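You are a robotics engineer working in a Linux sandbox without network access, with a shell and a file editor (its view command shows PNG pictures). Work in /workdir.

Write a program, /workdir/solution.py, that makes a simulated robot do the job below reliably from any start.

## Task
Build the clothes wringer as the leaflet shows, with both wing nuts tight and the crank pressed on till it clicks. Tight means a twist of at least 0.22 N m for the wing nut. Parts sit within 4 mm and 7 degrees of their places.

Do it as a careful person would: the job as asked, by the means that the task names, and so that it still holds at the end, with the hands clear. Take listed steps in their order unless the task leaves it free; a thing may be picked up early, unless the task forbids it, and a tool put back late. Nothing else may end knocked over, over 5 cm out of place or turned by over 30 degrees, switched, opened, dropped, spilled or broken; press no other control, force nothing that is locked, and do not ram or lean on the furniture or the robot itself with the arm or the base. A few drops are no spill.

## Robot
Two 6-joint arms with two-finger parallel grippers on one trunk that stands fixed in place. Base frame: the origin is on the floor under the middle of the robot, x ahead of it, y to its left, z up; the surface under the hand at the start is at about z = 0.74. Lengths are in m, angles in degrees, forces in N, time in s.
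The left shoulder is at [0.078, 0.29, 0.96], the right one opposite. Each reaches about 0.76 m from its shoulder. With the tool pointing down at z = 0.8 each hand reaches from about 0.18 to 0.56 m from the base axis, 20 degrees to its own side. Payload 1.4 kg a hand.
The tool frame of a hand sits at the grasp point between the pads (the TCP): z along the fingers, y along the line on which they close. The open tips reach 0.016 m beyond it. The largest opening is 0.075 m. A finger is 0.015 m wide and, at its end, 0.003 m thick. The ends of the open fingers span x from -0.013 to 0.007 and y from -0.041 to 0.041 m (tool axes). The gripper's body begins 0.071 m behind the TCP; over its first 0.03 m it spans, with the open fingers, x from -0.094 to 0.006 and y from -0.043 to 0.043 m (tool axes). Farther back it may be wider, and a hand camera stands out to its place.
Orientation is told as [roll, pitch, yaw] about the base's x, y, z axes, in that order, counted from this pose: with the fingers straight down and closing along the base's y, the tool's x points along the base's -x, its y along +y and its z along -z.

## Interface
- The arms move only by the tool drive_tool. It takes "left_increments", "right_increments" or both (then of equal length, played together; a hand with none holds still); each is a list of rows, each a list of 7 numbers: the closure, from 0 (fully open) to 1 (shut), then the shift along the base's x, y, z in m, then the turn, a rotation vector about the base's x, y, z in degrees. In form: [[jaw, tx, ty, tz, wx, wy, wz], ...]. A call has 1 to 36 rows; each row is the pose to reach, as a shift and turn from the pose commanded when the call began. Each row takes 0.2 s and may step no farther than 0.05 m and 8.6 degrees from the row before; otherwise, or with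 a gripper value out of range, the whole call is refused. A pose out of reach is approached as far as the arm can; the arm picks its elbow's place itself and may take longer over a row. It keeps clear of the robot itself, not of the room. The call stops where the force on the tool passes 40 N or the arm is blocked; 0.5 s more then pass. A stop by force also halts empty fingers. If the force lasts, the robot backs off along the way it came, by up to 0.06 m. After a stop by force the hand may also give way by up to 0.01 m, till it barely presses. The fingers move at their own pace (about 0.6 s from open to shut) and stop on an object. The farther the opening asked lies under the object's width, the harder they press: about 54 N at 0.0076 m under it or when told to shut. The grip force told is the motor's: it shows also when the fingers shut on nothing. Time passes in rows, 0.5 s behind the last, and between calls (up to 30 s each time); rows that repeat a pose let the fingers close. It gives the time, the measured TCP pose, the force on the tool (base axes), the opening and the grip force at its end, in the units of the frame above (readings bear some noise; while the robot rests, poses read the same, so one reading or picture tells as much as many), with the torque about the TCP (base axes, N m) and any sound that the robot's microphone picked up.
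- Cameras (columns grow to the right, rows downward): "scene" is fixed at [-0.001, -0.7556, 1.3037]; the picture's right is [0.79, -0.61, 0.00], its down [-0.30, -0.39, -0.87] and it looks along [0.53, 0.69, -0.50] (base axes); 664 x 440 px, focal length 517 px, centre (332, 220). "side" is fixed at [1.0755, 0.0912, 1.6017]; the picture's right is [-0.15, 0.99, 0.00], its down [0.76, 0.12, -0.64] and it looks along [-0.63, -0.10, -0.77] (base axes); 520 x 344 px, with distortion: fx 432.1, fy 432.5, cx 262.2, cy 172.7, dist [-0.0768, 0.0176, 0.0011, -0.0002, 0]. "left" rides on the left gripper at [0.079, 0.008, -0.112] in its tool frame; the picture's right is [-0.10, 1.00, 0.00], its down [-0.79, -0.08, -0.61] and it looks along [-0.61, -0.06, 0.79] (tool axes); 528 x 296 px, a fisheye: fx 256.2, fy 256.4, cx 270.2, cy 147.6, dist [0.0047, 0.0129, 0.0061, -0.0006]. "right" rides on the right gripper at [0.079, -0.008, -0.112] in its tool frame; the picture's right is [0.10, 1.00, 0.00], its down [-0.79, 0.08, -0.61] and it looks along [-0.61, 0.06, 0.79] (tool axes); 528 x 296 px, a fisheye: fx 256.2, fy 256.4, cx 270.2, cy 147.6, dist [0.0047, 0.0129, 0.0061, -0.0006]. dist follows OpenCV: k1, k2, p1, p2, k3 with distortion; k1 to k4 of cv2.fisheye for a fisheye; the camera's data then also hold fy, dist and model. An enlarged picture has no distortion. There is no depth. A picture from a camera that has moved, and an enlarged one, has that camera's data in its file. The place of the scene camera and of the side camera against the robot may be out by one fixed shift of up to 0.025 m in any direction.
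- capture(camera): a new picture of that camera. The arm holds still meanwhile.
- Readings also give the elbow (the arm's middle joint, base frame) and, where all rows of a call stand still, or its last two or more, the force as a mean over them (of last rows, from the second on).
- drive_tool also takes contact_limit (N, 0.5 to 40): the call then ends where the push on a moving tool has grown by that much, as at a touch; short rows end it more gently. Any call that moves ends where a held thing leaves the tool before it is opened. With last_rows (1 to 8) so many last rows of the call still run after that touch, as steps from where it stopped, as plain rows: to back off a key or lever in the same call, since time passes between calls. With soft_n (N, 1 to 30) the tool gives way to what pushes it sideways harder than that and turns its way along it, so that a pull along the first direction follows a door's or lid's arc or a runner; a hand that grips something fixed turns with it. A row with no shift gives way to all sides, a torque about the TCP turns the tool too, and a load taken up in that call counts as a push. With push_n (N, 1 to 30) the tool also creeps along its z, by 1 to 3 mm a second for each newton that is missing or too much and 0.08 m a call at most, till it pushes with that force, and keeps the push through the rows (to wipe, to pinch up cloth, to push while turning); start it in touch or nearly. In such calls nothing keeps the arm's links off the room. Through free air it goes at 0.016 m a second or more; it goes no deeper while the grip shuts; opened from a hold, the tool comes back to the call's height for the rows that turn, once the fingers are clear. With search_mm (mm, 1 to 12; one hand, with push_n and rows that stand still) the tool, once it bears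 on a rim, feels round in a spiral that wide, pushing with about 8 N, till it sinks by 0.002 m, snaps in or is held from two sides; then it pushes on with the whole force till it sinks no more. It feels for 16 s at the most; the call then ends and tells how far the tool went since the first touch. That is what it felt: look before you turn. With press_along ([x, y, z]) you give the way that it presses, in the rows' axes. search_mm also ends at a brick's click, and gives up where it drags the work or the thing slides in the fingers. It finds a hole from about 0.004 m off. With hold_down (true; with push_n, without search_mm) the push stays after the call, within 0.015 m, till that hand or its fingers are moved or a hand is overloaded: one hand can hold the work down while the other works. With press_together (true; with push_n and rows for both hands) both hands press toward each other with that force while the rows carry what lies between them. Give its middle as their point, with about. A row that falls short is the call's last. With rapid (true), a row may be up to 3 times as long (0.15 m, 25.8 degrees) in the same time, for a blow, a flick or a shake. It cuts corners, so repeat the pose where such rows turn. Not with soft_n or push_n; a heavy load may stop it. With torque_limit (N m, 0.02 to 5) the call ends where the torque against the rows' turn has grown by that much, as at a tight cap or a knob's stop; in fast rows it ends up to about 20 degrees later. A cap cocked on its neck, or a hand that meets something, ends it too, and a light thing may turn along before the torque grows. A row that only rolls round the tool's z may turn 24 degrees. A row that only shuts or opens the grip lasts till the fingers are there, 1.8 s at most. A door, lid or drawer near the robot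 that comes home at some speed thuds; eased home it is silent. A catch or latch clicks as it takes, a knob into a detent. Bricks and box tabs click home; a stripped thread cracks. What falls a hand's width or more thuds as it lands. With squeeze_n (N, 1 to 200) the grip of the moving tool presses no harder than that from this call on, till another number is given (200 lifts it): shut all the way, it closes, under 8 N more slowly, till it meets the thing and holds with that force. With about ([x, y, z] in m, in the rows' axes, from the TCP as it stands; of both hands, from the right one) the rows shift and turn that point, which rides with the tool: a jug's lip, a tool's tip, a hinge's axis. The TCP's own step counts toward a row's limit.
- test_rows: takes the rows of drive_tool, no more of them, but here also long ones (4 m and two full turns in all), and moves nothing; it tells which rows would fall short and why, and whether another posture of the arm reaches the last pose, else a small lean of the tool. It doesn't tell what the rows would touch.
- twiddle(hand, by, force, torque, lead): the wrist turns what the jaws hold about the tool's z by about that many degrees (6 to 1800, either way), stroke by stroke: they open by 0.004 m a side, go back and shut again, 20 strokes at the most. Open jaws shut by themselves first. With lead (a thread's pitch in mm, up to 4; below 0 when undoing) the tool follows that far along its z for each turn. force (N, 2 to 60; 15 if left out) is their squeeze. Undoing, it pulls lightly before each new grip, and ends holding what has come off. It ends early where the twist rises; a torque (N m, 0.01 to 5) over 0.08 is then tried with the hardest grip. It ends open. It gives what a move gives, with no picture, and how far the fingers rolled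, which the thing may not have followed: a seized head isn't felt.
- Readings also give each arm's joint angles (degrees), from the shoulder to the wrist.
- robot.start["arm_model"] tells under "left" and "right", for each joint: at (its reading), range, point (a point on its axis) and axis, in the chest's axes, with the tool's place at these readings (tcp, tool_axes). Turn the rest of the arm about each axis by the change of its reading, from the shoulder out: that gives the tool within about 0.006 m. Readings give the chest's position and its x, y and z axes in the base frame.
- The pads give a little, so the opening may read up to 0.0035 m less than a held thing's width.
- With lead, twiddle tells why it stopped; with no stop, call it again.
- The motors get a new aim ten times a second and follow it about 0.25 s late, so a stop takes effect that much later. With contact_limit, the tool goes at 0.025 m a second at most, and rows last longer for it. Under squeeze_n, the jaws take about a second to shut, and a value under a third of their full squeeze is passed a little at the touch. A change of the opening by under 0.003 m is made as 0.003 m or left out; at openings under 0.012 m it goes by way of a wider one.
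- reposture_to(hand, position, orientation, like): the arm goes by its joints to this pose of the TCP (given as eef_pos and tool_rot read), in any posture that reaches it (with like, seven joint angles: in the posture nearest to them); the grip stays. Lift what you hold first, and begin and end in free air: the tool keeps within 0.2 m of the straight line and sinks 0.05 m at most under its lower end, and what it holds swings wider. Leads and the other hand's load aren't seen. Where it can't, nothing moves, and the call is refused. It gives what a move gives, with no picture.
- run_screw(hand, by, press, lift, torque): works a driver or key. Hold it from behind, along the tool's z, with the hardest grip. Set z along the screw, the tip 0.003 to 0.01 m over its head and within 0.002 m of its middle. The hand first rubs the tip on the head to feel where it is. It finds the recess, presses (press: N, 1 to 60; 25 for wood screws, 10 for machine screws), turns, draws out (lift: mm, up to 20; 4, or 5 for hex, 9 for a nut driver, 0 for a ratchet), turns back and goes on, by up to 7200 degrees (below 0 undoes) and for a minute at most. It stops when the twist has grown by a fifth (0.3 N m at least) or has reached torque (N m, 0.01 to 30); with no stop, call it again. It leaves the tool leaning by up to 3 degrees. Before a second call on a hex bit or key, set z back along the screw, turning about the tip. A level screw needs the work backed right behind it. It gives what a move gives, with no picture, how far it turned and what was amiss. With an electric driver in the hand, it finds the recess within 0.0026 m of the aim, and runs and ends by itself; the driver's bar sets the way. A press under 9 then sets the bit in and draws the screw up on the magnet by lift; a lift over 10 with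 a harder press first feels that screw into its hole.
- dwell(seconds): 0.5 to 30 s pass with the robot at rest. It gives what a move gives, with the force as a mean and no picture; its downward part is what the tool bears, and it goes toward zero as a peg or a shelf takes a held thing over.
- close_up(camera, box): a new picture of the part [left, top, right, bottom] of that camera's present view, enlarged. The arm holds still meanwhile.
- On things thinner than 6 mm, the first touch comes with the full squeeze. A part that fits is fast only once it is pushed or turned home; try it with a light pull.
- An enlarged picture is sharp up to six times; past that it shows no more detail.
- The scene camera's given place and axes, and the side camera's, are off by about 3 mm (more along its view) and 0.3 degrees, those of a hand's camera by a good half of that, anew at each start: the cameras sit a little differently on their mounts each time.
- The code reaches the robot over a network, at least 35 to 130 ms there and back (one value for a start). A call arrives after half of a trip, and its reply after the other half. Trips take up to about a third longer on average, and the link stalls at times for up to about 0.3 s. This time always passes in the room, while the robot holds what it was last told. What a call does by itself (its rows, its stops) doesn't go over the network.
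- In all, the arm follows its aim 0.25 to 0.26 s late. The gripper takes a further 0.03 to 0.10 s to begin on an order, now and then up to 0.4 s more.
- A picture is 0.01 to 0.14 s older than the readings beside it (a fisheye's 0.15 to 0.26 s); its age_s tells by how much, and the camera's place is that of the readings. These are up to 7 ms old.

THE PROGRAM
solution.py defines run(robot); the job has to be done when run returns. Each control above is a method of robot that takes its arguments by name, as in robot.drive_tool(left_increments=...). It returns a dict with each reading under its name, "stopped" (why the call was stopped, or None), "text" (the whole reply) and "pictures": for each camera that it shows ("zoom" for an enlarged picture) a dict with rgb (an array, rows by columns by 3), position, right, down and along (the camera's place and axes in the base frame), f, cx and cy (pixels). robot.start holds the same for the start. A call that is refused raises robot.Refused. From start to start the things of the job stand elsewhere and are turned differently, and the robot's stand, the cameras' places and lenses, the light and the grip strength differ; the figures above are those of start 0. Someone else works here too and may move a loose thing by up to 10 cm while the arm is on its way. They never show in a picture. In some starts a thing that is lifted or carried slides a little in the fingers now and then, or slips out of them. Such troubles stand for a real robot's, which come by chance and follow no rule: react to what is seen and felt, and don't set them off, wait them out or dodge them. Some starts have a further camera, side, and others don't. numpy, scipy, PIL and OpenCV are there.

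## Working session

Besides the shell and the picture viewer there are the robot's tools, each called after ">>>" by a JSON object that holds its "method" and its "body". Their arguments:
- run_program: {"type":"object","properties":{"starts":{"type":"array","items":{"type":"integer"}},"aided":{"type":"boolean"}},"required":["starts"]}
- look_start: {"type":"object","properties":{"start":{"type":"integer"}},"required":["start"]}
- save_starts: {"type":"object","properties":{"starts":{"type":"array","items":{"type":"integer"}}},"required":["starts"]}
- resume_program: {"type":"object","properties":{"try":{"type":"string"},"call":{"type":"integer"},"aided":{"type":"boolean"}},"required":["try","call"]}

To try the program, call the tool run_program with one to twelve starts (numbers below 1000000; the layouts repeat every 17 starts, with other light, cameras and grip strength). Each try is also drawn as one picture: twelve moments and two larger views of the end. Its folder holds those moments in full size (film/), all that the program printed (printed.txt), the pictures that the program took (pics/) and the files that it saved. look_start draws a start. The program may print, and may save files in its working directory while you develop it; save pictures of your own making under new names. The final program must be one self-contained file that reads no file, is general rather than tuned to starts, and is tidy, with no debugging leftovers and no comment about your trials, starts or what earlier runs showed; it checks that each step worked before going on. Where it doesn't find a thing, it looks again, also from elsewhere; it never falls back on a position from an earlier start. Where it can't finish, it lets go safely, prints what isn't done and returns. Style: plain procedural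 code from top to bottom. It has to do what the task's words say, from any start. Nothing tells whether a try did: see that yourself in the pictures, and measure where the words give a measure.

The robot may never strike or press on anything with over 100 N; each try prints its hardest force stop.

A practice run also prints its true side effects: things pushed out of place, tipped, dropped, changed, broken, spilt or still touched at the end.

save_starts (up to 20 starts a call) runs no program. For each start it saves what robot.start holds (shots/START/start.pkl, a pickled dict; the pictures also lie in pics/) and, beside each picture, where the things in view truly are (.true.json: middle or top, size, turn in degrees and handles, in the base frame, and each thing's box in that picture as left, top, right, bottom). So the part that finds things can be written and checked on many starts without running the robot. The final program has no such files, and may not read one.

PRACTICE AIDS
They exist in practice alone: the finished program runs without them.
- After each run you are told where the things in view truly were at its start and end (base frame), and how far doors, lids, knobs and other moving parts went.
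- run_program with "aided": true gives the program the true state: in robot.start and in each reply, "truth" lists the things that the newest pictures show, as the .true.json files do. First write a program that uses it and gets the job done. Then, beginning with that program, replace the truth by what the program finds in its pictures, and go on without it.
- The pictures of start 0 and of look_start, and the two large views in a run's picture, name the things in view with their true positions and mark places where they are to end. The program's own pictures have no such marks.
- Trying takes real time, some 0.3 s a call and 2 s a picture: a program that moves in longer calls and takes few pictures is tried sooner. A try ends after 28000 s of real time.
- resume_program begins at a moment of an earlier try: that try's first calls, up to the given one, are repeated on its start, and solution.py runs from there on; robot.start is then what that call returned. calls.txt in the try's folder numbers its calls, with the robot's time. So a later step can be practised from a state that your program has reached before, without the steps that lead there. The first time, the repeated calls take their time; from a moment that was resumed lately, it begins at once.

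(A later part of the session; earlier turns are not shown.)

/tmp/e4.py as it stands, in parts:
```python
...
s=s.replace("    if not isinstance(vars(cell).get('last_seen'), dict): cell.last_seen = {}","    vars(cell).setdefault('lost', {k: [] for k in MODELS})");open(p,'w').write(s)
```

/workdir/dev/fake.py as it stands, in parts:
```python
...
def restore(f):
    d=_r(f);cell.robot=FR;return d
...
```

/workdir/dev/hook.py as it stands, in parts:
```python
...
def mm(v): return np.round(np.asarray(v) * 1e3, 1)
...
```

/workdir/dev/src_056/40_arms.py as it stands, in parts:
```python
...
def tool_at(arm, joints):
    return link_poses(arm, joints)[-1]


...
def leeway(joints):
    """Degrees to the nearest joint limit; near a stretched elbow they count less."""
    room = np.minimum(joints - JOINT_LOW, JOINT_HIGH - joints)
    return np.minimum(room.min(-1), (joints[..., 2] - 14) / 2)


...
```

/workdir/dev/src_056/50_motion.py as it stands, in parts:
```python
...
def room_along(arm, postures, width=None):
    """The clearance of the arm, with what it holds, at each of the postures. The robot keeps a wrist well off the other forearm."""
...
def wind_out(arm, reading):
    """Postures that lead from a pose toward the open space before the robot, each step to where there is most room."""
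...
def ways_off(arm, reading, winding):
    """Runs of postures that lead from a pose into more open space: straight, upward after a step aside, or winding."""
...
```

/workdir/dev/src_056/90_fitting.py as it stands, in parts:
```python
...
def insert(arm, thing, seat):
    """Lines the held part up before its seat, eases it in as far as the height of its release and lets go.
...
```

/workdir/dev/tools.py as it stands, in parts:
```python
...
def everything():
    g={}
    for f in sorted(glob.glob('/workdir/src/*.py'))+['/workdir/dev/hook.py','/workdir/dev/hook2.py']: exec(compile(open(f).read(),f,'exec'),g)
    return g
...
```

```bash
cd /workdir; cat src/85_handling.py
```

```text
# ---------------------------------------------------------------- taking and passing on

def middle_of(thing):
    return apply(place_of(thing), thing.model.centre)


def in_fingers(thing):
    return thing.holder in cell.arms and thing.holder.width > max(thing.width - 5 * MM, 0.6 * MM)


def lose(thing, why):
    """Gives up on a part's pose, to look for the part anew, unless a hand still has it."""
    if not in_fingers(thing):
        forget(thing)
    raise RuntimeError(f'the {thing.kind} {why}')


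def likeness(view, thing, model, place):
    screens = bodies_of(other for other in cell.things if other is not thing)
    fit = register(view, (model, place), middle_of(thing), spread_of(4 * MM, 3), screens, 2)
    return fit.count * (fit.score - 0.2)


def find_spin(view, thing):
    """Gives a spring the coil whose spin about its axis fits its close views best."""
    thing.spins += [likeness(view, thing, coil, thing.pose) for coil in COILS]
    thing.model = COILS[np.argmax(2 * thing.spins + np.roll(thing.spins, 1) + np.roll(thing.spins, -1))]


def find_side(view, thing):
    """Finds out on which wing a nut rests, or which way up a bottom bearing is; these look much alike."""
    turns = [turn(Z, 38), turn(Z, -38)] if thing.kind == 'wing nut' else [about(pose(thing.model.centre), turn(X, 180))]
    place = max((thing.pose @ motion for motion in turns), key=lambda place: likeness(view, thing, thing.model, place))
    if likeness(view, thing, thing.model, place) > likeness(view, thing, thing.model, thing.pose) + 5:
        thing.pose = place


def look_at_grip(arm, thing):
    """Looks at the part where the fingers are, or are going. Tells whether it is there."""
    if thing.kind in SMALL_PARTS:
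        view = snap(arm, middle_of(thing), 0.05)
    else:
        view = snap(arm, apply(true_pose(arm), 0.02 * Z), 0.08 if thing.kind == 'crank' else 0.2)
    if thing.kind == 'spring' and thing.holder is None:
        find_spin(view, thing)
    if thing.kind in ('wing nut', 'bottom bearing') and thing.holder is None:
        find_side(view, thing)
    return observe(view, thing)


def open_jaws(arm, tool, width):
    """Opens the jaws beyond a width, as far as they would have room at a pose."""
    def room(opening):
        return clearance(gripper(opening), tool[None], surroundings(arm))[0]

    opening = width + 2 * SLACK + MM
    while opening < width + 0.022 and room(opening + 3 * MM) > min(2.5 * MM, room(opening) + 0.5 * MM):
        opening += 3 * MM
    set_jaws(arm, opening)


def way_in(arm, tool):
    """The shift, in tool axes, from which the open hand best comes to a pose: in its fingers' plane, with most room."""
    up = unit(tool[2, :3] * (1, 0, 1))
    shifts = [length * way for length in (0.07, 0.05) for way in (-Z, unit(up - Z), up)]
    merits = []
    for shift in shifts:
        postures = postures_for(arm, tool @ pose(np.outer((1, 0.75, 0.5, 0.25), shift)))
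        room = np.minimum(room_along(arm, postures), (0.01, 0.007, 0.004, 0.003))
        merits.append(room.sum() + MM * min(leeway(postures).min() - 2, 0) - 0.3 * MM * len(merits))
    return shifts[np.argmax(merits)]


def take(arm, thing, grip):
    """Brings the open hand to a grip on a part, looking at the part on the way, and shuts it.

    It stops short if the part turns out to lie so differently that the grip has to be chosen anew. Tells whether it took it.
    """
    def tool(share):
        return place_of(thing) @ grip.poses[0] @ pose(share * back)

    width, back = grip.widths[0], -Z
    arm.tried.append(tool(0))
    open_jaws(arm, tool(0), width)
    back = way_in(arm, tool(0))
    travel(arm, tool(1))
    if thing.holder in cell.arms:
        take_up(thing, 1.5 * MM, 1)
    else:
        take_up(thing, 4 * MM, 3 if thing.kind in SMALL_PARTS else (0.5, 0.5, 1.5))
    for share, pace, leave in ((0.028 / np.linalg.norm(back), 0.012, 0.02), (0, 0.007, 0.012), (0, 0.007, 0.006)):
        aimed = tool(0)
        between_fingers = gap(true_pose(arm), aimed)[0] < 0.01
        if not (look_at_grip(arm, thing) or between_fingers or hidden_from(arm, thing)):
            draw_back(arm)
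            lose(thing, 'is not where it was')
        length, angle = gap(tool(0), aimed)
        if length > leave or angle > 800 * leave:
            draw_back(arm)
            return False
        if gap(true_pose(arm), tool(share))[0] > 1.5 * MM:
            glide(arm, tool(share), pace=pace)
    shift, spin = difference(inverse(tool(0)) @ true_pose(arm), np.eye(4))
    set_jaws(arm, 0)
    if not width - 4.5 * MM < arm.width < width + 3 * MM or arm.width < 0.6 * MM:
        found = arm.width
        let_go(arm, found)
        lose(thing, f'was missed by the fingers, which shut to {found / MM:.0f} mm')
    thing.holder, thing.width, thing.borne = arm, width, 0.0
    thing.pose = thing.as_taken = inverse(grip.poses[0] @ pose(shift * (1, 0, 1), rot(spin * Y)))
    return True


def let_go(arm, width):
    """Opens the jaws and draws back. Jaws that have shut on nothing stay shut, or they might spread inside something."""
    if width > 0.6 * MM:
        open_jaws(arm, true_pose(arm), width)
    draw_back(arm)
    if finger_room(arm) < 4 * MM:
        draw_back(arm)


def finger_room(arm):
    return clearance(gripper(arm.width)[:2], true_pose(arm)[None], surroundings(arm))[0]


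def draw_back(arm):
    """Draws the hand back in its fingers' plane, by the roomiest of some straight ways, until it is clear.

    The wrist may rise on the way, where the robot's platform is behind it.
    """
    tool = true_pose(arm)
    back, side, options, steps = -tool[:3, 2], tool[:3, 0], [], np.arange(1, 13)
    ways = unit(np.array([back, Z + back, Z, Z - X, back - X, -X, back + side, back - side]))
    ways -= np.outer(ways @ tool[:3, 1], tool[:3, 1])
    for way in unit(ways[np.linalg.norm(ways, axis=1) > 0.6]):
        for rising in (0, 1.2, 2.5):
            run = moved(tool, np.outer(0.008 * steps, way), np.outer(rising * steps, np.cross(back, Z)))
            postures = postures_for(arm, run)
            room = np.minimum(room_along(arm, postures), 4 * clearance(gripper(arm.width), run, [(STAND, np.eye(4))]))
            room += 3 * MM * (leeway(postures) - 1).clip(None, 0)
            for count in steps[2:]:
                tightness = ((room[:count] - 5 * MM).clip(None, 0) ** 2).sum() / MM
                options.append((tightness + 8 * max(0.013 - room[count - 1], 0) + 2 * MM * count + 0.015 * rising, run[count - 1]))
    glide(arm, min(options, key=lambda option: option[0])[1], pace=0.008)


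def hidden_from(arm, thing):
    """Whether the fingers and other things hide most of a part from the hand's camera."""
    screens = bodies_of(other for other in cell.things if other is not thing) + cell.fixtures + arm_bodies(arm)[:2]
    return screened(screens, eye_of(arm), apply(place_of(thing), thing.model.points[::5])).mean() > 0.45


def check_hold(arm, thing):
    """Makes sure that the part is in the hand, and measures how it sits there. One that can't be made out is laid down."""
    if not in_fingers(thing):
        lose(thing, 'has slipped out of the fingers')
    cell.subject = thing
    for thing.pose, scale in ((thing.pose, 1), (thing.pose, 4), (thing.as_taken, 2)):
        set_doubt(SUBJECT_ERRORS, scale ** 2 * spread_of((1.5 * MM, 0.5 * MM, 1.5 * MM), (1, 4, 1), thing.pose[:3, :3].T))
        if hidden_from(arm, thing) or look_at_grip(arm, thing):
            return
    put_away(arm, thing)
    lose(thing, 'is not seen in the hand')


def guiding_seat(thing):
    """The seat in whose guides a part is, if there is one."""
    for seat in cell.seats:
        if seat.kind == thing.kind:
            offset = offsets(thing, seat, 0).mean(0)
            if np.linalg.norm(across(seat, offset)) < 0.02 and abs(offset @ seat.way) < seat.mouth:
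                return seat
    return None


def pull_free(arm, thing):
    """Draws a held part some way out of the guides in which it is. If it is stuck there, the hand lets go of it."""
    seat, start = guiding_seat(thing), true_pose(arm)
    if seat is not None:
        work(arm, [shifted(start, -0.025 * cell.frame.pose[:3, :3] @ seat.way)] * 2, 0.006)
        relax(arm)
        if in_fingers(thing) and gap(true_pose(arm), start)[0] < 0.01:
            hand_over(thing, None)
            let_go(arm, thing.width)
            raise RuntimeError(f'the {thing.kind} is stuck in its guides')


def pick_up(arm, thing, grip):
    park(other_arm(arm))
    if take(arm, thing, grip):
        thing.borne, thing.home = WEIGHTS.get(thing.kind, 0.0), place_of(thing)
        if guiding_seat(thing) is None:
            glide(arm, shifted(true_pose(arm), 0.04 * Z), pace=0.012)
        pull_free(arm, thing)
        check_hold(arm, thing)


def set_down(arm, thing, place):
    """Sets a small part down so that it touches the board before the jaws open."""
    sinking = apply(place, thing.model.corners)[:, 2].min() - cell.table - BOARD + 1.5 * MM
    park(other_arm(arm))
    travel(arm, shifted(place @ inverse(thing.pose), 0.02 * Z))
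    check_hold(arm, thing)
    glide(arm, shifted(place @ inverse(thing.pose), -sinking * Z), pace=0.005)
    thing.pose, thing.holder = place, None
    let_go(arm, thing.width)
    thing.pose = resting(thing.kind, rot(Z, yaw_of(place)), place[:, 3], cell.table + BOARD)


def put_away(arm, thing, elsewhere=False):
    """Lays a held part down where it was taken from, or else as it hangs at the nearest free spot of the table.

    Elsewhere means turned and nearer to the arm, so that other grips come into reach.
    """
    pull_free(arm, thing)
    movers, tool = gripper(arm.width + 0.02) + [(thing.model, thing.pose)], true_pose(arm)
    level = tool[2, 3] - height_of(movers, tool[None])[0] + cell.table + BOARD + 3 * MM
    spots = block(np.arange(0.3, 0.52, 0.04), np.arange(-0.56, 0.6, 0.04), (level,))
    tools = np.vstack([pose(spots, rotation) for rotation in turned([tool[:3, :3]], -90, 91, 30)])
    tools = tools[(leeway(postures_for(arm, tools)) > 3) & ((tools @ thing.pose)[:, 0] @ (*thing.model.centre, 1) > near_limit())]
    tools = tools[clearance(movers, tools, surroundings(arm), 0.02) > 0.015]
    homes = shifted(thing.home @ symmetries(thing.kind), MM * Z)
    costs = costs_at(arm, grip_on(thing), homes, obstacles_for(thing), cell.table)[0]
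    homes = homes[likely(costs, 2 * (thing.home[2, 3] < cell.table + 0.06 and not elsewhere))] @ inverse(thing.pose)
    if elsewhere:
        tool = moved(tool, (arm.foot - tool[:3, 3]) / 4, -90 * arm.side * Z)
    for goal in [*homes, *sorted(tools, key=lambda goal: np.dot(gap(goal, tool), (1, 0.002)))[:5]]:
        postures = route(arm, goal, 400)
        if postures is not None:
            travel(arm, goal, postures)
            hand_over(thing, None)
            return let_go(arm, thing.width)
    raise RuntimeError(f'there is no place to lay the {thing.kind} down')


def nudge(thing):
    """Sweeps a part that no hand can grip a little way toward open ground, with the shut fingertips."""
    def tips(way):
        """Where they begin and end, just above the boards."""
        level = max(apply(thing.pose, thing.model.corners)[:, 2].min(), cell.table + BOARD) + 3 * MM
        return pose(np.r_[middle_of(thing)[:2], level] + np.outer((-thing.model.size - 8 * MM, 0.015), way))

    leans = np.array([tool_pose(0 * Z, tilt, yaw, roll) for tilt, yaw, roll in block((0, 15, 30), range(-90, 91, 45), range(0, 360, 30))])
    holds = SimpleNamespace(poses=leans @ pose(-FINGERTIPS), widths=np.zeros(len(leans)))
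    obstacles, options = obstacles_for(thing), []
    above_boards = middle_of(thing)[2] > cell.table + BOARD + 2 * MM
    barriers = parts_known(but=thing) + cell.fixtures if above_boards else obstacles
    for way in directions((90,), range(0, 360, 30)):
        room = clearance(bodies_of([thing]), pose(np.outer((0.015, 0.03), way)), barriers, 0.05).min()
        remoteness = abs(middle_of(thing)[0] + 0.03 * way[0] - 0.38)
        for arm in cell.arms if room > 0 else ():
            costs = sum(costs_at(arm, holds, place[None], bodies, cell.table + BOARD)[:, 0]
                        for place, bodies in zip(tips(way), (obstacles + bodies_of([thing]), obstacles)))
            options.append((costs.min() + 0.05 / room + 100 * remoteness, arm, way, holds.poses[costs.argmin()]))
    cost, arm, way, hold = min(options, key=lambda option: option[0], default=(np.inf, None, None, None))
    if cost < np.inf:
        park(other_arm(arm))
        set_jaws(arm, 0)
        travel(arm, shifted(tips(way)[0] @ hold, 0.04 * Z))
        take_up(thing, 4 * MM, 3)
        observe(snap(arm, middle_of(thing), 0.05), thing)
        start, end = tips(way) @ hold
        arm.tried.append(start)
        glide(arm, start, pace=0.007)
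        work(arm, [end] * 2, 0.004)
        thing.pose = shifted(thing.pose, 0.03 * way)
        relax(arm)
        draw_back(arm)


def pass_on(arm, thing, place, grip):
    taker, width = other_arm(arm), thing.width
    park(taker)
    travel(arm, place @ inverse(thing.pose))
    check_hold(arm, thing)
    if take(taker, thing, grip):
        thing.borne = WEIGHTS.get(thing.kind, 0.0)
        drive(taker, [taker.command])
        let_go(arm, width)
        park(arm)
        check_hold(taker, thing)


def carry_on(thing, seat):
    """Takes a held part one step nearer to its seat: into it, to the other hand, or down for a better grip."""
    arm, grip = thing.holder, grip_on(thing)
    (direct,), (seat.goal,), (seat.height,) = seat_costs(arm, thing, grip, seat)
    if direct > 6:
        onward = onward_costs(thing, seat)
        (staged,), stage = ways_by_stage(arm, thing, grip, onward)
        (passed,), meeting, takes = ways_by_hand(arm, thing, grip, onward)
        if passed < min(direct - 2, staged):
            return pass_on(arm, thing, meeting[0], takes[0])
        if staged < direct - 2:
            return set_down(arm, thing, stage[0])
    if direct == np.inf:
        return put_away(arm, thing, thing.kind in SMALL_PARTS)
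    return insert(arm, thing, seat)
```

```bash
cd /workdir; cat src/90_fitting.py src/80_seats.py
```

```text
# ---------------------------------------------------------------- fitting parts into their seats

FASTENERS = {'wing nut': 7 * MM, 'crank': 10 * MM}
PUSHES = {'grey roller': 2, 'cream roller': 2, 'drip pan': 3, 'bridge': 3, 'feed board': 4}
OVER_BEARINGS = 26 * MM


def site_points(seat, level):
    """The seat's sites with the part at that distance from its place."""
    return apply(cell.frame.pose, apply(seat.place, seat.sites) - level * seat.way)


def across(seat, vectors):
    """The two components, in the frame's axes, that lie across the seat's way."""
    return np.delete(vectors, np.abs(seat.way).argmax(), axis=-1)


def vagueness(seat, spread):
    """How large a spread of a site's place is against the seat's aim, and along the way against 2 mm."""
    axes = cell.frame.pose[:3, :3]
    sizes = np.sqrt(np.diag(axes.T @ spread[:3, :3] @ axes))
    return max(*across(seat, sizes) / seat.aim, sizes @ np.abs(seat.way) / (2 * MM))


def vantages(arm, thing, seat, level):
    """For near and far looks at a part before its seat: the points looked at, the distances, the sides and their costs.

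    A look costs the more, the less it would tell of how the part lies to its seat, and if it has been tried.
    """
    points, screens = site_points(seat, level), arm_bodies(other_arm(arm))
    sides = np.array(2 * directions((22, 40, 60, 78), 180 - arm.side * np.arange(-60, 121, 15)))
    far = np.arange(len(sides)) >= len(sides) / 2
    distances = 0.22 + 0.07 * far + 0.4 * np.ptp(points[:, 1])
    eyes = points.mean(0) + distances[:, None] * sides
    costs = sum((10 * (np.linalg.norm(eyes - eye, axis=1) < 0.12) for eye in seat.eyes), 3.0 * far)
    for point in points:
        belief = inverse(doubt_against_frame(thing, point) + spread_of(0.7 * MM, 0.3))
        for number, eye in enumerate(eyes):
            blur = sum(blur_from(eye, point, body, screens) for body in (cell.frame, thing))
            costs[number] += 25 * np.log(vagueness(seat, inverse(belief + inverse(blur)))) / len(points)
    return points, distances, sides, costs


def post_camera(arm, seat, looks, avoid=()):
    """Brings a hand's camera to the best of the looks that it can reach. Tells whether there was one."""
    posted = look_from(arm, *looks, avoid)
    seat.eyes += [eye_of(arm)] * posted
    return posted


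def post_watcher(arm, thing, seat, level):
    """Has the other hand watch the held part and the frame, out of the working hand's way. Tells whether it sees the frame."""
    watcher, last, seen = other_arm(arm), part_at(seat, seat.height) @ inverse(thing.pose), set()
    tools = [last, last @ pose(-0.06 * Z), shifted(last, 0.06 * Z)]
    if thing.kind == 'wing nut':
        tools += [about(cell.frame.pose @ seat.place, turn(Z, -angle)) @ last for angle in (STROKE / 2, STROKE)]
    avoid = [body for tool in tools for body in arm_bodies(arm, tool, 0.06)]
    for enough in (1.3, 1.8, np.inf):
        if not post_camera(watcher, seat, vantages(watcher, thing, seat, level), avoid):
            break
        seen = measure([watcher], thing, seat, level, 0.2) | measure([watcher], thing, seat, level)
        if len(seen) == 2 and all(vagueness(seat, doubt_against_frame(thing, point)) < enough for point in site_points(seat, level)):
            break
    return 'frame' in seen


def measure(cameras, thing, seat, level, radius=0.06):
    """Looks at the frame and the part at the seat's sites. Returns the kinds of those that were seen."""
    points = site_points(seat, level)
    seen = set()
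    for camera in cameras:
        screens = bodies_of([cell.frame]) + [body for arm in cell.arms for body in arm_bodies(arm)[:3]]
        shown = [point for point in points if in_lens(camera, point)[1] > 0
                 and screened(screens, eye_of(camera), point + block((-15, 15), (-15, 15), (5, 20)) * MM).mean() < 0.8]
        close = shown and radius < 0.1 and seat.kind != 'drip pan'
        for point, reach in [(point, radius) for point in shown] if close else [(points.mean(0), 0.2)]:
            view = snap(camera, point, reach)
            framed = observe(view, cell.frame, 6)
            seen |= {'frame'} if framed else set()
            seen |= {thing.kind} if observe(view, thing, bold=framed or thing.holder is not other_arm(camera)) else set()
    return seen


def part_at(seat, level):
    """The pose that is aimed at for the part at that distance from its place."""
    return cell.frame.pose @ shifted(seat.goal, seat.aside - level * seat.way)


def offsets(thing, seat, level):
    """How far the part's sites lie from where they are aimed at for a level, in the frame's axes."""
    symmetry = min(symmetries(thing.kind), key=lambda symmetry: gap(seat.place @ symmetry, seat.goal)[1])
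    sites = apply(inverse(symmetry), seat.sites)
    return (apply(place_of(thing), sites) - apply(part_at(seat, level), sites)) @ cell.frame.pose[:3, :3]


def level_of(thing, seat):
    """How far the part's hindmost site has still to go."""
    return (-offsets(thing, seat, 0) @ seat.way).max()


def line_up(arm, thing, seat, cameras, level):
    for attempt in range(6):
        tool = part_at(seat, level) @ inverse(thing.pose)
        if clearance(gripper(arm.width), tool[None], obstacles_for(thing))[0] < -MM:
            raise RuntimeError(f'the {thing.kind} has shifted in the fingers')
        settle(arm, tool, cell.frame.pose[:3, :3] @ seat.way)
        if attempt > 1 and gap(true_pose(arm), tool)[0] > 7 * MM:
            raise RuntimeError(f'something holds the {thing.kind} back')
        if thing.kind not in measure(cameras, thing, seat, level):
            check_hold(arm, thing)
        if (np.abs(across(seat, offsets(thing, seat, level))) < seat.aim).all():
            break


def rub(arm, thing, seat, radius):
    """Leads a part round a small circle while it bears lightly, so that it drops over its pins or between its ribs.

    It may turn between the pads meanwhile.
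    """
    tool = part_at(seat, min(seat.mouth - 5 * MM, level_of(thing, seat) - 4 * MM)) @ inverse(thing.pose)
    circle = [shifted(tool, radius * rot(Z, angle) @ X) for angle in range(0, 420, 30)]
    work(arm, circle + [tool] * 2, 0.002)
    cell.doubt += upset(thing) / 36


def ease_in(arm, thing, seat, cameras, level):
    """Moves the part on to a level, a large one with more pushes if it lags. Tells whether its guides have taken it."""
    way, taken = cell.frame.pose[:3, :3] @ seat.way, max(seat.mouth - 4 * MM, level + 2 * MM)
    for push in range(PUSHES.get(thing.kind, 1)):
        if push and 'roller' not in thing.kind and level_of(thing, seat) > seat.mouth - 4 * MM:
            rub(arm, thing, seat, (0.5 + 1.5 * push if thing.kind == 'feed board' else 2) * MM)
            work(arm, [part_at(seat, level) @ inverse(thing.pose)] * 2, 0.002)
        else:
            drive(arm, [shifted(arm.command, (level_of(thing, seat) - level) * way)] * 3, 0.002)
        measure(cameras, thing, seat, level)
        if level_of(thing, seat) < min(taken, level + (2 + 3 * (push > 0)) * MM):
            break
    if thing.kind == 'drip pan':
        return level_of(thing, seat) < seat.mouth and (np.abs(across(seat, offsets(thing, seat, level).mean(0))) < seat.aim).all()
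    if thing.kind == 'wing nut':
        return start_thread(arm, seat, part_at(seat, seat.height) @ inverse(thing.pose))
    if thing.kind == 'crank':
        return slide_on(arm, thing, seat, cameras)
    astray = thing.kind in PLANKS and (np.abs(across(seat, offsets(thing, seat, level) + seat.aside)) > 3.3 * seat.aim).any()
    return level_of(thing, seat) < taken and not astray


def slide_on(arm, crank, seat, cameras):
    """Pushes the held crank lightly along the shaft. Tells whether it got so far that it will hang there."""
    for force in (1.5, 3, 4.5, 6):
        if level_of(crank, seat) < seat.height:
            break
        arm.thrusts = [(crank.pose[:3, 3], force * cell.frame.pose[:3, 1])]
        drive(arm, [arm.command] * 3, 0.003)
        measure(cameras, crank, seat, seat.height)
    relax(arm)
    return level_of(crank, seat) < seat.height + 3 * MM


def lower(arm, distance):
    """Lowers a held part between its guides in short stretches, until it has gone so far or sticks."""
    start = true_pose(arm)
    for depth in np.linspace(0, distance, int(distance / 0.02) + 2)[1:]:
        target = shifted(start, -depth * Z)
        if work(arm, [target] * 2, 0.007) or gap(true_pose(arm), target)[0] > 0.008:
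            return relax(arm)


def insert(arm, thing, seat):
    """Lines the held part up before its seat, eases it in as far as the height of its release and lets go.

    If it lands on its guides instead, it is lifted and tried again, aimed a little aside and watched from elsewhere.
    """
    def tool(level):
        return part_at(seat, level) @ inverse(thing.pose)

    park(other_arm(arm))
    seat.aside, hover, entered = np.zeros(3), seat.mouth + 4 * MM, max(seat.height, seat.mouth - 0.01)
    arm.tried.append(tool(seat.height))
    travel(arm, tool(hover + 0.014))
    check_hold(arm, thing)
    seen = measure([arm], thing, seat, hover + 0.014)
    cameras = [arm] + [other_arm(arm)] * post_watcher(arm, thing, seat, hover + 0.014)
    if 'frame' not in seen and len(cameras) < 2:
        cell.doubt += upset(cell.frame)
        raise RuntimeError('the frame is not seen where it was')
    for attempt in range(5):
        line_up(arm, thing, seat, cameras, hover)
        if ease_in(arm, thing, seat, cameras, entered):
            break
        miss = offsets(thing, seat, hover).mean(0) * (1 - np.abs(seat.way))
        if thing.kind != 'drip pan':
            seat.aside = rot(seat.way, 120) @ seat.aside if attempt else -seat.aim.mean() * unit(miss)
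        glide(arm, shifted(true_pose(arm), -0.015 * cell.frame.pose[:3, :3] @ seat.way), pace=0.005)
        check_hold(arm, thing)
        if attempt % 2 == (thing.kind not in PLANKS):
            cameras = [arm] + [other_arm(arm)] * post_watcher(arm, thing, seat, level_of(thing, seat))
    else:
        raise RuntimeError(f'the {thing.kind} does not go in')
    seat.aside = np.zeros(3)
    if 'roller' in thing.kind:
        lower(arm, level_of(thing, seat) - OVER_BEARINGS - 0.014)
        line_up(arm, thing, seat, cameras, OVER_BEARINGS)
        entered = OVER_BEARINGS
    if seat.height < entered and thing.kind != 'crank':
        lower(arm, np.clip(level_of(thing, seat), entered - 5 * MM, entered + 3 * MM) - seat.height)
    if thing.borne > 2:
        thing.borne = 0.0
        limit_sag(arm)
        drive(arm, [arm.command] * 2, 0.004)
    hand_over(thing, cell.frame)
    if thing.kind in FASTENERS:
        seat.goal = pose(seat.place[:3, 3], thing.pose[:3, :3])
    else:
        thing.pose = seat.goal = min(seat.place @ symmetries(thing.kind), key=lambda place: gap(place, seat.goal)[1])
    seat.part = thing
    let_go(arm, thing.width)
    check_seat(seat, cameras)


def sits(seat, cameras):
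    """Whether the cameras show the part in its seat; a fastener need only be started."""
    thing, rest = seat.part, FASTENERS.get(seat.kind, 0)
    thing.pose = shifted(seat.goal, -rest / 2 * seat.way)
    doubt = 1.5 * MM + np.abs(seat.way) * rest / 3
    if thing.kind == 'wing nut':
        seen = any([look_at_nut(camera, thing, doubt) for camera in cameras])
    else:
        take_up(thing, doubt, 1.5)
        seen = thing.kind in measure(cameras, thing, seat, rest / 2)
    upright = 'roller' in thing.kind or rest or abs(thing.pose[2, 2]) > np.cos(np.radians(6))
    shift = apply(thing.pose, thing.model.centre) - apply(seat.goal, thing.model.centre) if not rest else offsets(thing, seat, 0)[0]
    return (seen and upright and -3 * MM < level_of(thing, seat) < rest + 2.5 * MM
            and np.linalg.norm(across(seat, shift)) < (3 if thing.kind == 'drip pan' else 3.8) * MM
            and np.abs(across(seat, offsets(thing, seat, 0))).max() < 6 * MM)


def find_stray(thing, seat, views):
    """Gives a part the pose in which it has stuck in its guides, or in which a plank has come to lie by its pins.

    Tells whether there is such a pose.
    """
    def evidence(level):
        thing.pose = shifted(seat.goal, -level * seat.way)
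        take_up(thing, 4 * MM, min(8, 0.4 / thing.model.size))
        return sum(fit_in(view, thing, cell.doubt).evidence for view in views)

    if thing.kind not in PLANKS:
        evidence(max(np.arange(0, seat.mouth + 0.012, 0.008), key=evidence))
        return True
    known, middle = parts_known(but=thing), apply(cell.frame.pose, seat.place[:3, 3])
    rotations = [cell.frame.pose[:3, :3] @ rot(Z, yaw) @ rot(X, tilt) @ rot(Y, lean)
                 for yaw, tilt, lean in block((-4, 0, 4), (-3, 0, 3), range(-54, 55, 18))]
    finds = [weigh(led_by(view, views), thing.kind, place, known) for view in views for level in middle[2] + np.array([0, 0.012])
             for place in candidates(view, thing.kind, rotations, level, middle[:2] - 0.05, middle[:2] + 0.05, known, 4)]
    best = max(finds, key=lambda find: find.evidence)
    thing.pose = inverse(cell.frame.pose) @ best.place
    take_up(thing, MM, 1)
    return best.evidence > 30


def check_seat(seat, cameras):
    """Makes sure that the part sits, if need be by looks from elsewhere. If it doesn't, it is a loose part again."""
    if cameras and sits(seat, cameras):
        return
    thing, views, times_high = seat.part, [], 0
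    arm = cell.arms[int(seat.place[1, 3] < 0)]
    for arm in (arm, arm, other_arm(arm)):
        thing.pose = shifted(seat.goal, -seat.mouth * seat.way)
        park(other_arm(arm))
        thing.pose = seat.goal
        take_up(thing, 4 * MM, 2)
        looks = vantages(arm, thing, seat, 0)
        thing.pose = shifted(seat.goal, -seat.mouth * seat.way)
        if post_camera(arm, seat, looks):
            views.append(snap(arm, site_points(seat, seat.mouth / 2).mean(0), thing.model.size + seat.mouth / 2 + 0.03))
            observe(views[-1], cell.frame, 6)
            if sits(seat, [arm]):
                return
            times_high += level_of(thing, seat) > FASTENERS.get(seat.kind, 5 * MM) + 4 * MM
        if times_high > 1:
            break
    seat.part = None
    if not (views and find_stray(thing, seat, views) and sum(observe(view, thing, 8) for view in views)):
        lose(thing, 'is not in its seat')
    hand_over(thing, None)
    raise RuntimeError(f'the {thing.kind} sits amiss')


# ---------------------------------------------------------------- where the parts belong, in the frame's axes

def make_seat(kind, point, mouth, heights, cost=0.0, way=-Z, sites=((0, 0, 0),), aim=(1.2, 0.5)):
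    """A part's place, given in mm. Coming along the way, the part meets its guides at the mouth's distance from there.

    It may be let go at the heights, each mm of which has a cost; a release is (lean, cost, height). The sites are the points of the part that
    have to be brought within the aim, across and along the rollers.
    """
    releases = [(np.eye(4), cost * height, height * MM) for height in heights]
    place = pose(np.array(point) * MM)
    return SimpleNamespace(kind=kind, place=place, goal=place.copy(), mouth=mouth * MM, way=way, releases=releases, aside=np.zeros(3),
                           sites=np.array(sites) * MM, aim=np.array(aim) * MM, part=None, done=False, troubles=0, eyes=[])


def pan_seat():
    seat = make_seat('drip pan', (0, 0, 12.5), 5, (1,), sites=((-50, 95, 0), (-50, -95, 0), (50, 0, 0)), aim=(1.8, 1.8))
    seat.releases += [(about(pose(-0.05 * X), turn(Y, -lean)), lean / 10, MM) for lean in (10, 20, 30)]
    return seat


def board_seat(x):
    seat = make_seat('feed board', (x, 0, 97), 14.5, (1, 4, 7, 9), 0.2, sites=((0, 126, 0), (0, -126, 0)), aim=(1, 1))
    seat.releases += [(turn(Y, side * lean), cost, height * MM) for side in (1, -1)
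                      for lean, height, cost in ((6, 4, 2.5), (6, 7, 3.5), (6, 9, 5), (12, 7, 7.5), (12, 9, 10))]
    return seat


def leaflet_seats():
    """The seats in the order of the leaflet's steps."""
    ends = (126, -126)
    holes = [(0, y, 0) for y in ends]
    return [
        pan_seat(),
        *(make_seat('bottom bearing', (0, y, 70), 115, range(17, 100, 10), 0.05) for y in ends),
        make_seat('grey roller', (0, 0, 89.2), 108, (1,), sites=holes, aim=(3, 1.5)),
        *(make_seat('tall bearing', (0, y, 90), 95, range(1, 72, 10), 0.05) for y in ends),
        make_seat('cream roller', (0, 0, 134.2), 63, (1,), sites=holes, aim=(3, 1.5)),
        *(make_seat('pinned bearing', (0, y, 135), 50, (12, 18, 24, 30, 36), 0.05) for y in ends),
        *(make_seat('spring', (0, y, 153), 14, (2, 5, 8, 10), 0.2, aim=(1, 1)) for y in ends),
        make_seat('bridge', (0, 0, 185), 21, (1, 5, 9), 0.2, sites=((-20.7, 126, 0), (20.7, -126, 0)), aim=(0.7, 0.7)),
        *(make_seat('wing nut', (-20.7 * np.sign(y), y, 198), 8, (3.5,), aim=(0.7, 0.7)) for y in ends),
        board_seat(56.5),
        board_seat(-56.5),
        make_seat('crank', (0, -168, 89.2), 23, (6,), way=Y, sites=((0, 18, 0),), aim=(0.8, 0.8)),
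    ]
```

```bash
cd /workdir; grep -n -B12 -A12 "no clear way" runs/056_start114/out.txt | cut -c1-170; grep -n -B10 -A8 "no clear way" runs/056_start115/out.txt | cut -c1-170
cat > dev/u8.py <<'E'
import sys;sys.path.insert(0,'/workdir/dev')
from tools import *
g=everything();globals().update(g)
np.set_printoptions(linewidth=200,precision=1,suppress=True)
for f in ('114/st/noway1019','115/st/noway0975'):
    d=restore('/workdir/runs/056_start%s.pkl'%f);arm=d['arm']
    w=wind_out(arm,arm.reading)
    print(f);print(mm(room_along(arm,w)));print(leeway(w));print(mm(tool_at(arm,w)[::2,:3,3]-arm.reading[:3,3]).T)
    for run in ways_off(arm,arm.reading,False)[1:]:
        print(mm(tool_at(arm,run[-1])[:3,3]-arm.reading[:3,3]),mm(room_along(arm,run)),leeway(np.array(run)))
E
python3 dev/u8.py
```

```text
1546-[1015 1904s]  fit r frame 0.59 n24 x8 e2 [0.3 1.3 2.5] [-0.7 -0.5  0.2]
1547-[1015 1904s]  fit r feed board 0.85 n107 x3 e45 [ 0.8  4.7 -2.1] [ 0.   2.1 -0.7]
1548-[1016 1904s]  fit l frame 0.72 n182 x1 e54 [ 0.1 -0.7 -0.7] [-0.   0.4 -0.1]
1549-[1016 1904s]  fit l feed board 0.82 n119 x5 e46 [-0.1  1.   1.6] [-0.4 -0.9 -0.2]
1550-[1017 1904s]  fit l frame 0.73 n149 x1 e45 [-0.3  0.4 -0.6] [ 0.   0.  -0.4]
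1551-[1017 1904s]  fit l feed board 0.83 n234 x17 e91 [-0.  -0.9 -0.4] [-0.1 -1.7  0.1]
1552-[1017 1904s]  M rl   L0 [-56.4   0.4  96.4] [-0.3  0.9 -0.3] v [0.7 0.7]  F 
1553-[1017 1904s]  sits True [[0.9, 0.4, -1.2], [-0.6, 0.4, 0.1]]
1554-[1017 1904s]  ended at [-56.4   0.4  96.4] [-0.3   0.93 -0.35]
1555-[1017 1904s] == CK feed board wall 4576 cpu 632
1556-[1017 1904s] FIND_SHAFT
1557-[1018 1909s] TAKE r crank [-180.1 -236.5   22.8] w6 tilt10 yaw86 [  0.   -2.8 -22. ]
1558:crank: no clear way for the right arm
1559-[1019 1940s] RECOVER
1560-[1025 1954s]  fit l frame 0.72 n47 x1 e14 [ 1.   1.1 -0.8] [-0.1 -0.1  0.2]
1561-[1025 1954s] FIND_SHAFT
1562-[1030 1970s]  fit r frame 0.70 n209 x2 e57 [-0.9  0.1  1.8] [ 0.7  0.4 -0.1]
1563-[1030 1970s]  fit r grey roller 0.78 n68 x1 e24 [ 1.3 -0.9 -1. ] [ 0.1  0.  -0.1]
1564-[1033 1976s]  fit r frame 0.77 n154 x1 e54 [ 1.2  0.  -0.5] [ 0.2  0.2 -0. ]
1565-[1033 1976s]  fit r grey roller 0.70 n68 x0 e19 [0.4 0.3 0.1] [-0.1  0.   0. ]
1566-[1033 1976s] TAKE r crank [-180.2 -236.5   22.7] w6 tilt20 yaw-91 [  0.   -2.8 -22. ]
1567-[1037 1990s]  fit r crank 0.77 n132 x2 e46 [ 3.   3.6 -0.5] [0.2 0.7 0.2]
1568-[1039 1992s]  fit r crank 0.73 n152 x1 e48 [ 0.4 -0.5 -0.5] [ 0.2  0.3 -0. ]
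1569-[1041 1994s]  fit r crank 0.74 n170 x2 e54 [-0.2 -0.4 -1. ] [0.1 0.1 0.1]
1570-[1042 1996s]  took 6.3  [-1.1  0.  -0.8] [ 0.  -0.3  0. ]
1465-[972 1822s]  fit r feed board 0.99 n139 x9 e76 [-0.6 -0.2 -1. ] [-0.2 -0.  -0.3]
1466-[973 1822s]  fit l frame 0.68 n187 x1 e49 [ 0.4 -0.1 -0.5] [0.3 0.2 0.2]
1467-[973 1822s]  fit l feed board 0.85 n148 x5 e61 [ 0.5  0.2 -0.8] [ 0.1 -0.3 -0.7]
1468-[974 1822s]  fit l frame 0.67 n146 x1 e37 [0.4 0.4 0.5] [ 0.1  0.1 -0.4]
1469-[974 1822s]  fit l feed board 0.87 n238 x11 e104 [-1.7 -2.7 -0.4] [ 0.1 -0.3 -0.4]
1470-[974 1822s]  M rl   L0 [-56.3   0.4  97.4] [-0.1 -0.2  0.1] v [0.4 0.5]  F 
1471-[974 1822s]  sits True [[-0.1, 0.4, 0.3], [0.5, 0.4, 0.6]]
1472-[974 1822s]  ended at [-56.3   0.4  97.4] [   0.38   -0.11 -179.87]
1473-[974 1822s] == CK feed board wall 4374 cpu 614
1474-[974 1822s] FIND_SHAFT
1475:crank: no clear way for the right arm
1476-[975 1828s] RECOVER
1477-[981 1867s]  fit l frame 0.64 n45 x10 e7 [ 3.1 -0.6  5.4] [-0.   0.1 -0.1]
1478-[981 1867s]  fit l frame 0.61 n55 x6 e8 [-3.7  0.6  6.2] [-0.   0.1 -1.1]
1479-[981 1867s] FIND_SHAFT
1480-[984 1911s] TAKE l crank [-181.6 -237.1   20.9] w6 tilt41 yaw-83 [  0.   -2.8 -30. ]
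1481-[988 1919s]  fit l crank 0.64 n132 x3 e28 [ 1.5  2.9 -3.5] [-0.8  0.4  0.3]
1482-[990 1921s]  fit l crank 0.59 n183 x8 e28 [ 0.1 -1.4 -1.7] [-0.5  0.9  0.6]
1483-[990 1921s]  fit l crank 0.72 n193 x1 e57 BOLD [-0.9  0.3  0.1] [ 1.2  6.  -0.5]
114/st/noway1019
[7.5 7.2 7.  6.8 5.7 6.6 6.5 6.5 6.5 6.5 6.5 6.5 6.5 6.5 6.5 6.5 6.5 6.5 6.5 6.5]
[ 8.6  9.6 10.7 11.2  8.1  6.8  3.9  1.   3.9  1.   3.9  1.   3.9  1.   3.9  1.   3.9  1.   3.9  1. ]
[[  -0.    -0.    -0.    11.3   11.3   11.3   11.3   11.3   11.3   11.3]
 [ -16.   -48.   -80.  -107.3 -107.3 -107.3 -107.3 -107.3 -107.3 -107.3]
 [  -0.    -0.    -0.     0.     0.     0.     0.     0.     0.     0. ]]
[ 0. -0. 40.] [-2.3 -4.9  2.5  9.5] [7.6 7.6 7.6 7.6]
[-48.9  10.4   2. ] [  3.   -6.9 -10.6 -13.3] [6.1 4.6 3.  1.5]
[  0.  -0. 100.] [-1.6 16.3 20.4 20.4] [7.6 7.6 7.6 7.6]
[-52.2 -46.7  70. ] [-4.6 11.7 21.3 25. ] [6.8 6.  5.  4. ]
[ -0.  -0. 180.] [12.8 20.2 24.4 25. ] [7.6 7.6 7.6 7.6]
[-74.5 -66.7 150. ] [13.2 25.  25.  25. ] [6.5 5.2 3.7 2.1]
[-74.5 -66.7 250. ] [25. 25. 25. 25.] [6.5 5.2 3.7 2.1]
[ 30.   0. 150.] [-2.8 -2.  -3.4 19.7] [10.9 10.9 10.9 10.9]
[-30.   0. 150.] [-11.9  22.4  25.   25. ] [4.2 4.2 4.2 4.2]
[-39.1   8.3 151.6] [-11.9  20.8  25.   25. ] [2.7 2.7 2.7 2.7]
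115/st/noway0975
[10.   9.8  7.7  9.5  9.3  9.2  9.1  8.9  9.1  8.9  9.1  8.9  9.1  8.9  9.1  8.9  9.1  8.9  9.1  8.9]
[ 4.5  5.6  6.8  9.1 10.5  9.5  5.8  2.3  5.8  2.3  5.8  2.3  5.8  2.3  5.8  2.3  5.8  2.3  5.8  2.3]
[[  11.3   11.3   22.6   22.6   22.6   22.6   22.6   22.6   22.6   22.6]
 [ -11.3  -43.3  -70.6 -102.6 -102.6 -102.6 -102.6 -102.6 -102.6 -102.6]
 [   0.     0.     0.     0.     0.     0.     0.     0.     0.     0. ]]
[ 0. -0. 40.] [ 0.4 -5.   4.  11.9] [2.6 2.6 2.6 2.6]
[  0.  -0. 100.] [-0.7 19.4 22.4 23.8] [2.6 2.6 2.6 2.6]
[ -0.  -0. 180.] [15.7 23.5 25.  25. ] [2.6 2.6 2.6 2.6]
[ 30.   0. 150.] [ 3.4  4.9  0.1 20.8] [5.8 5.8 5.8 5.8]
```

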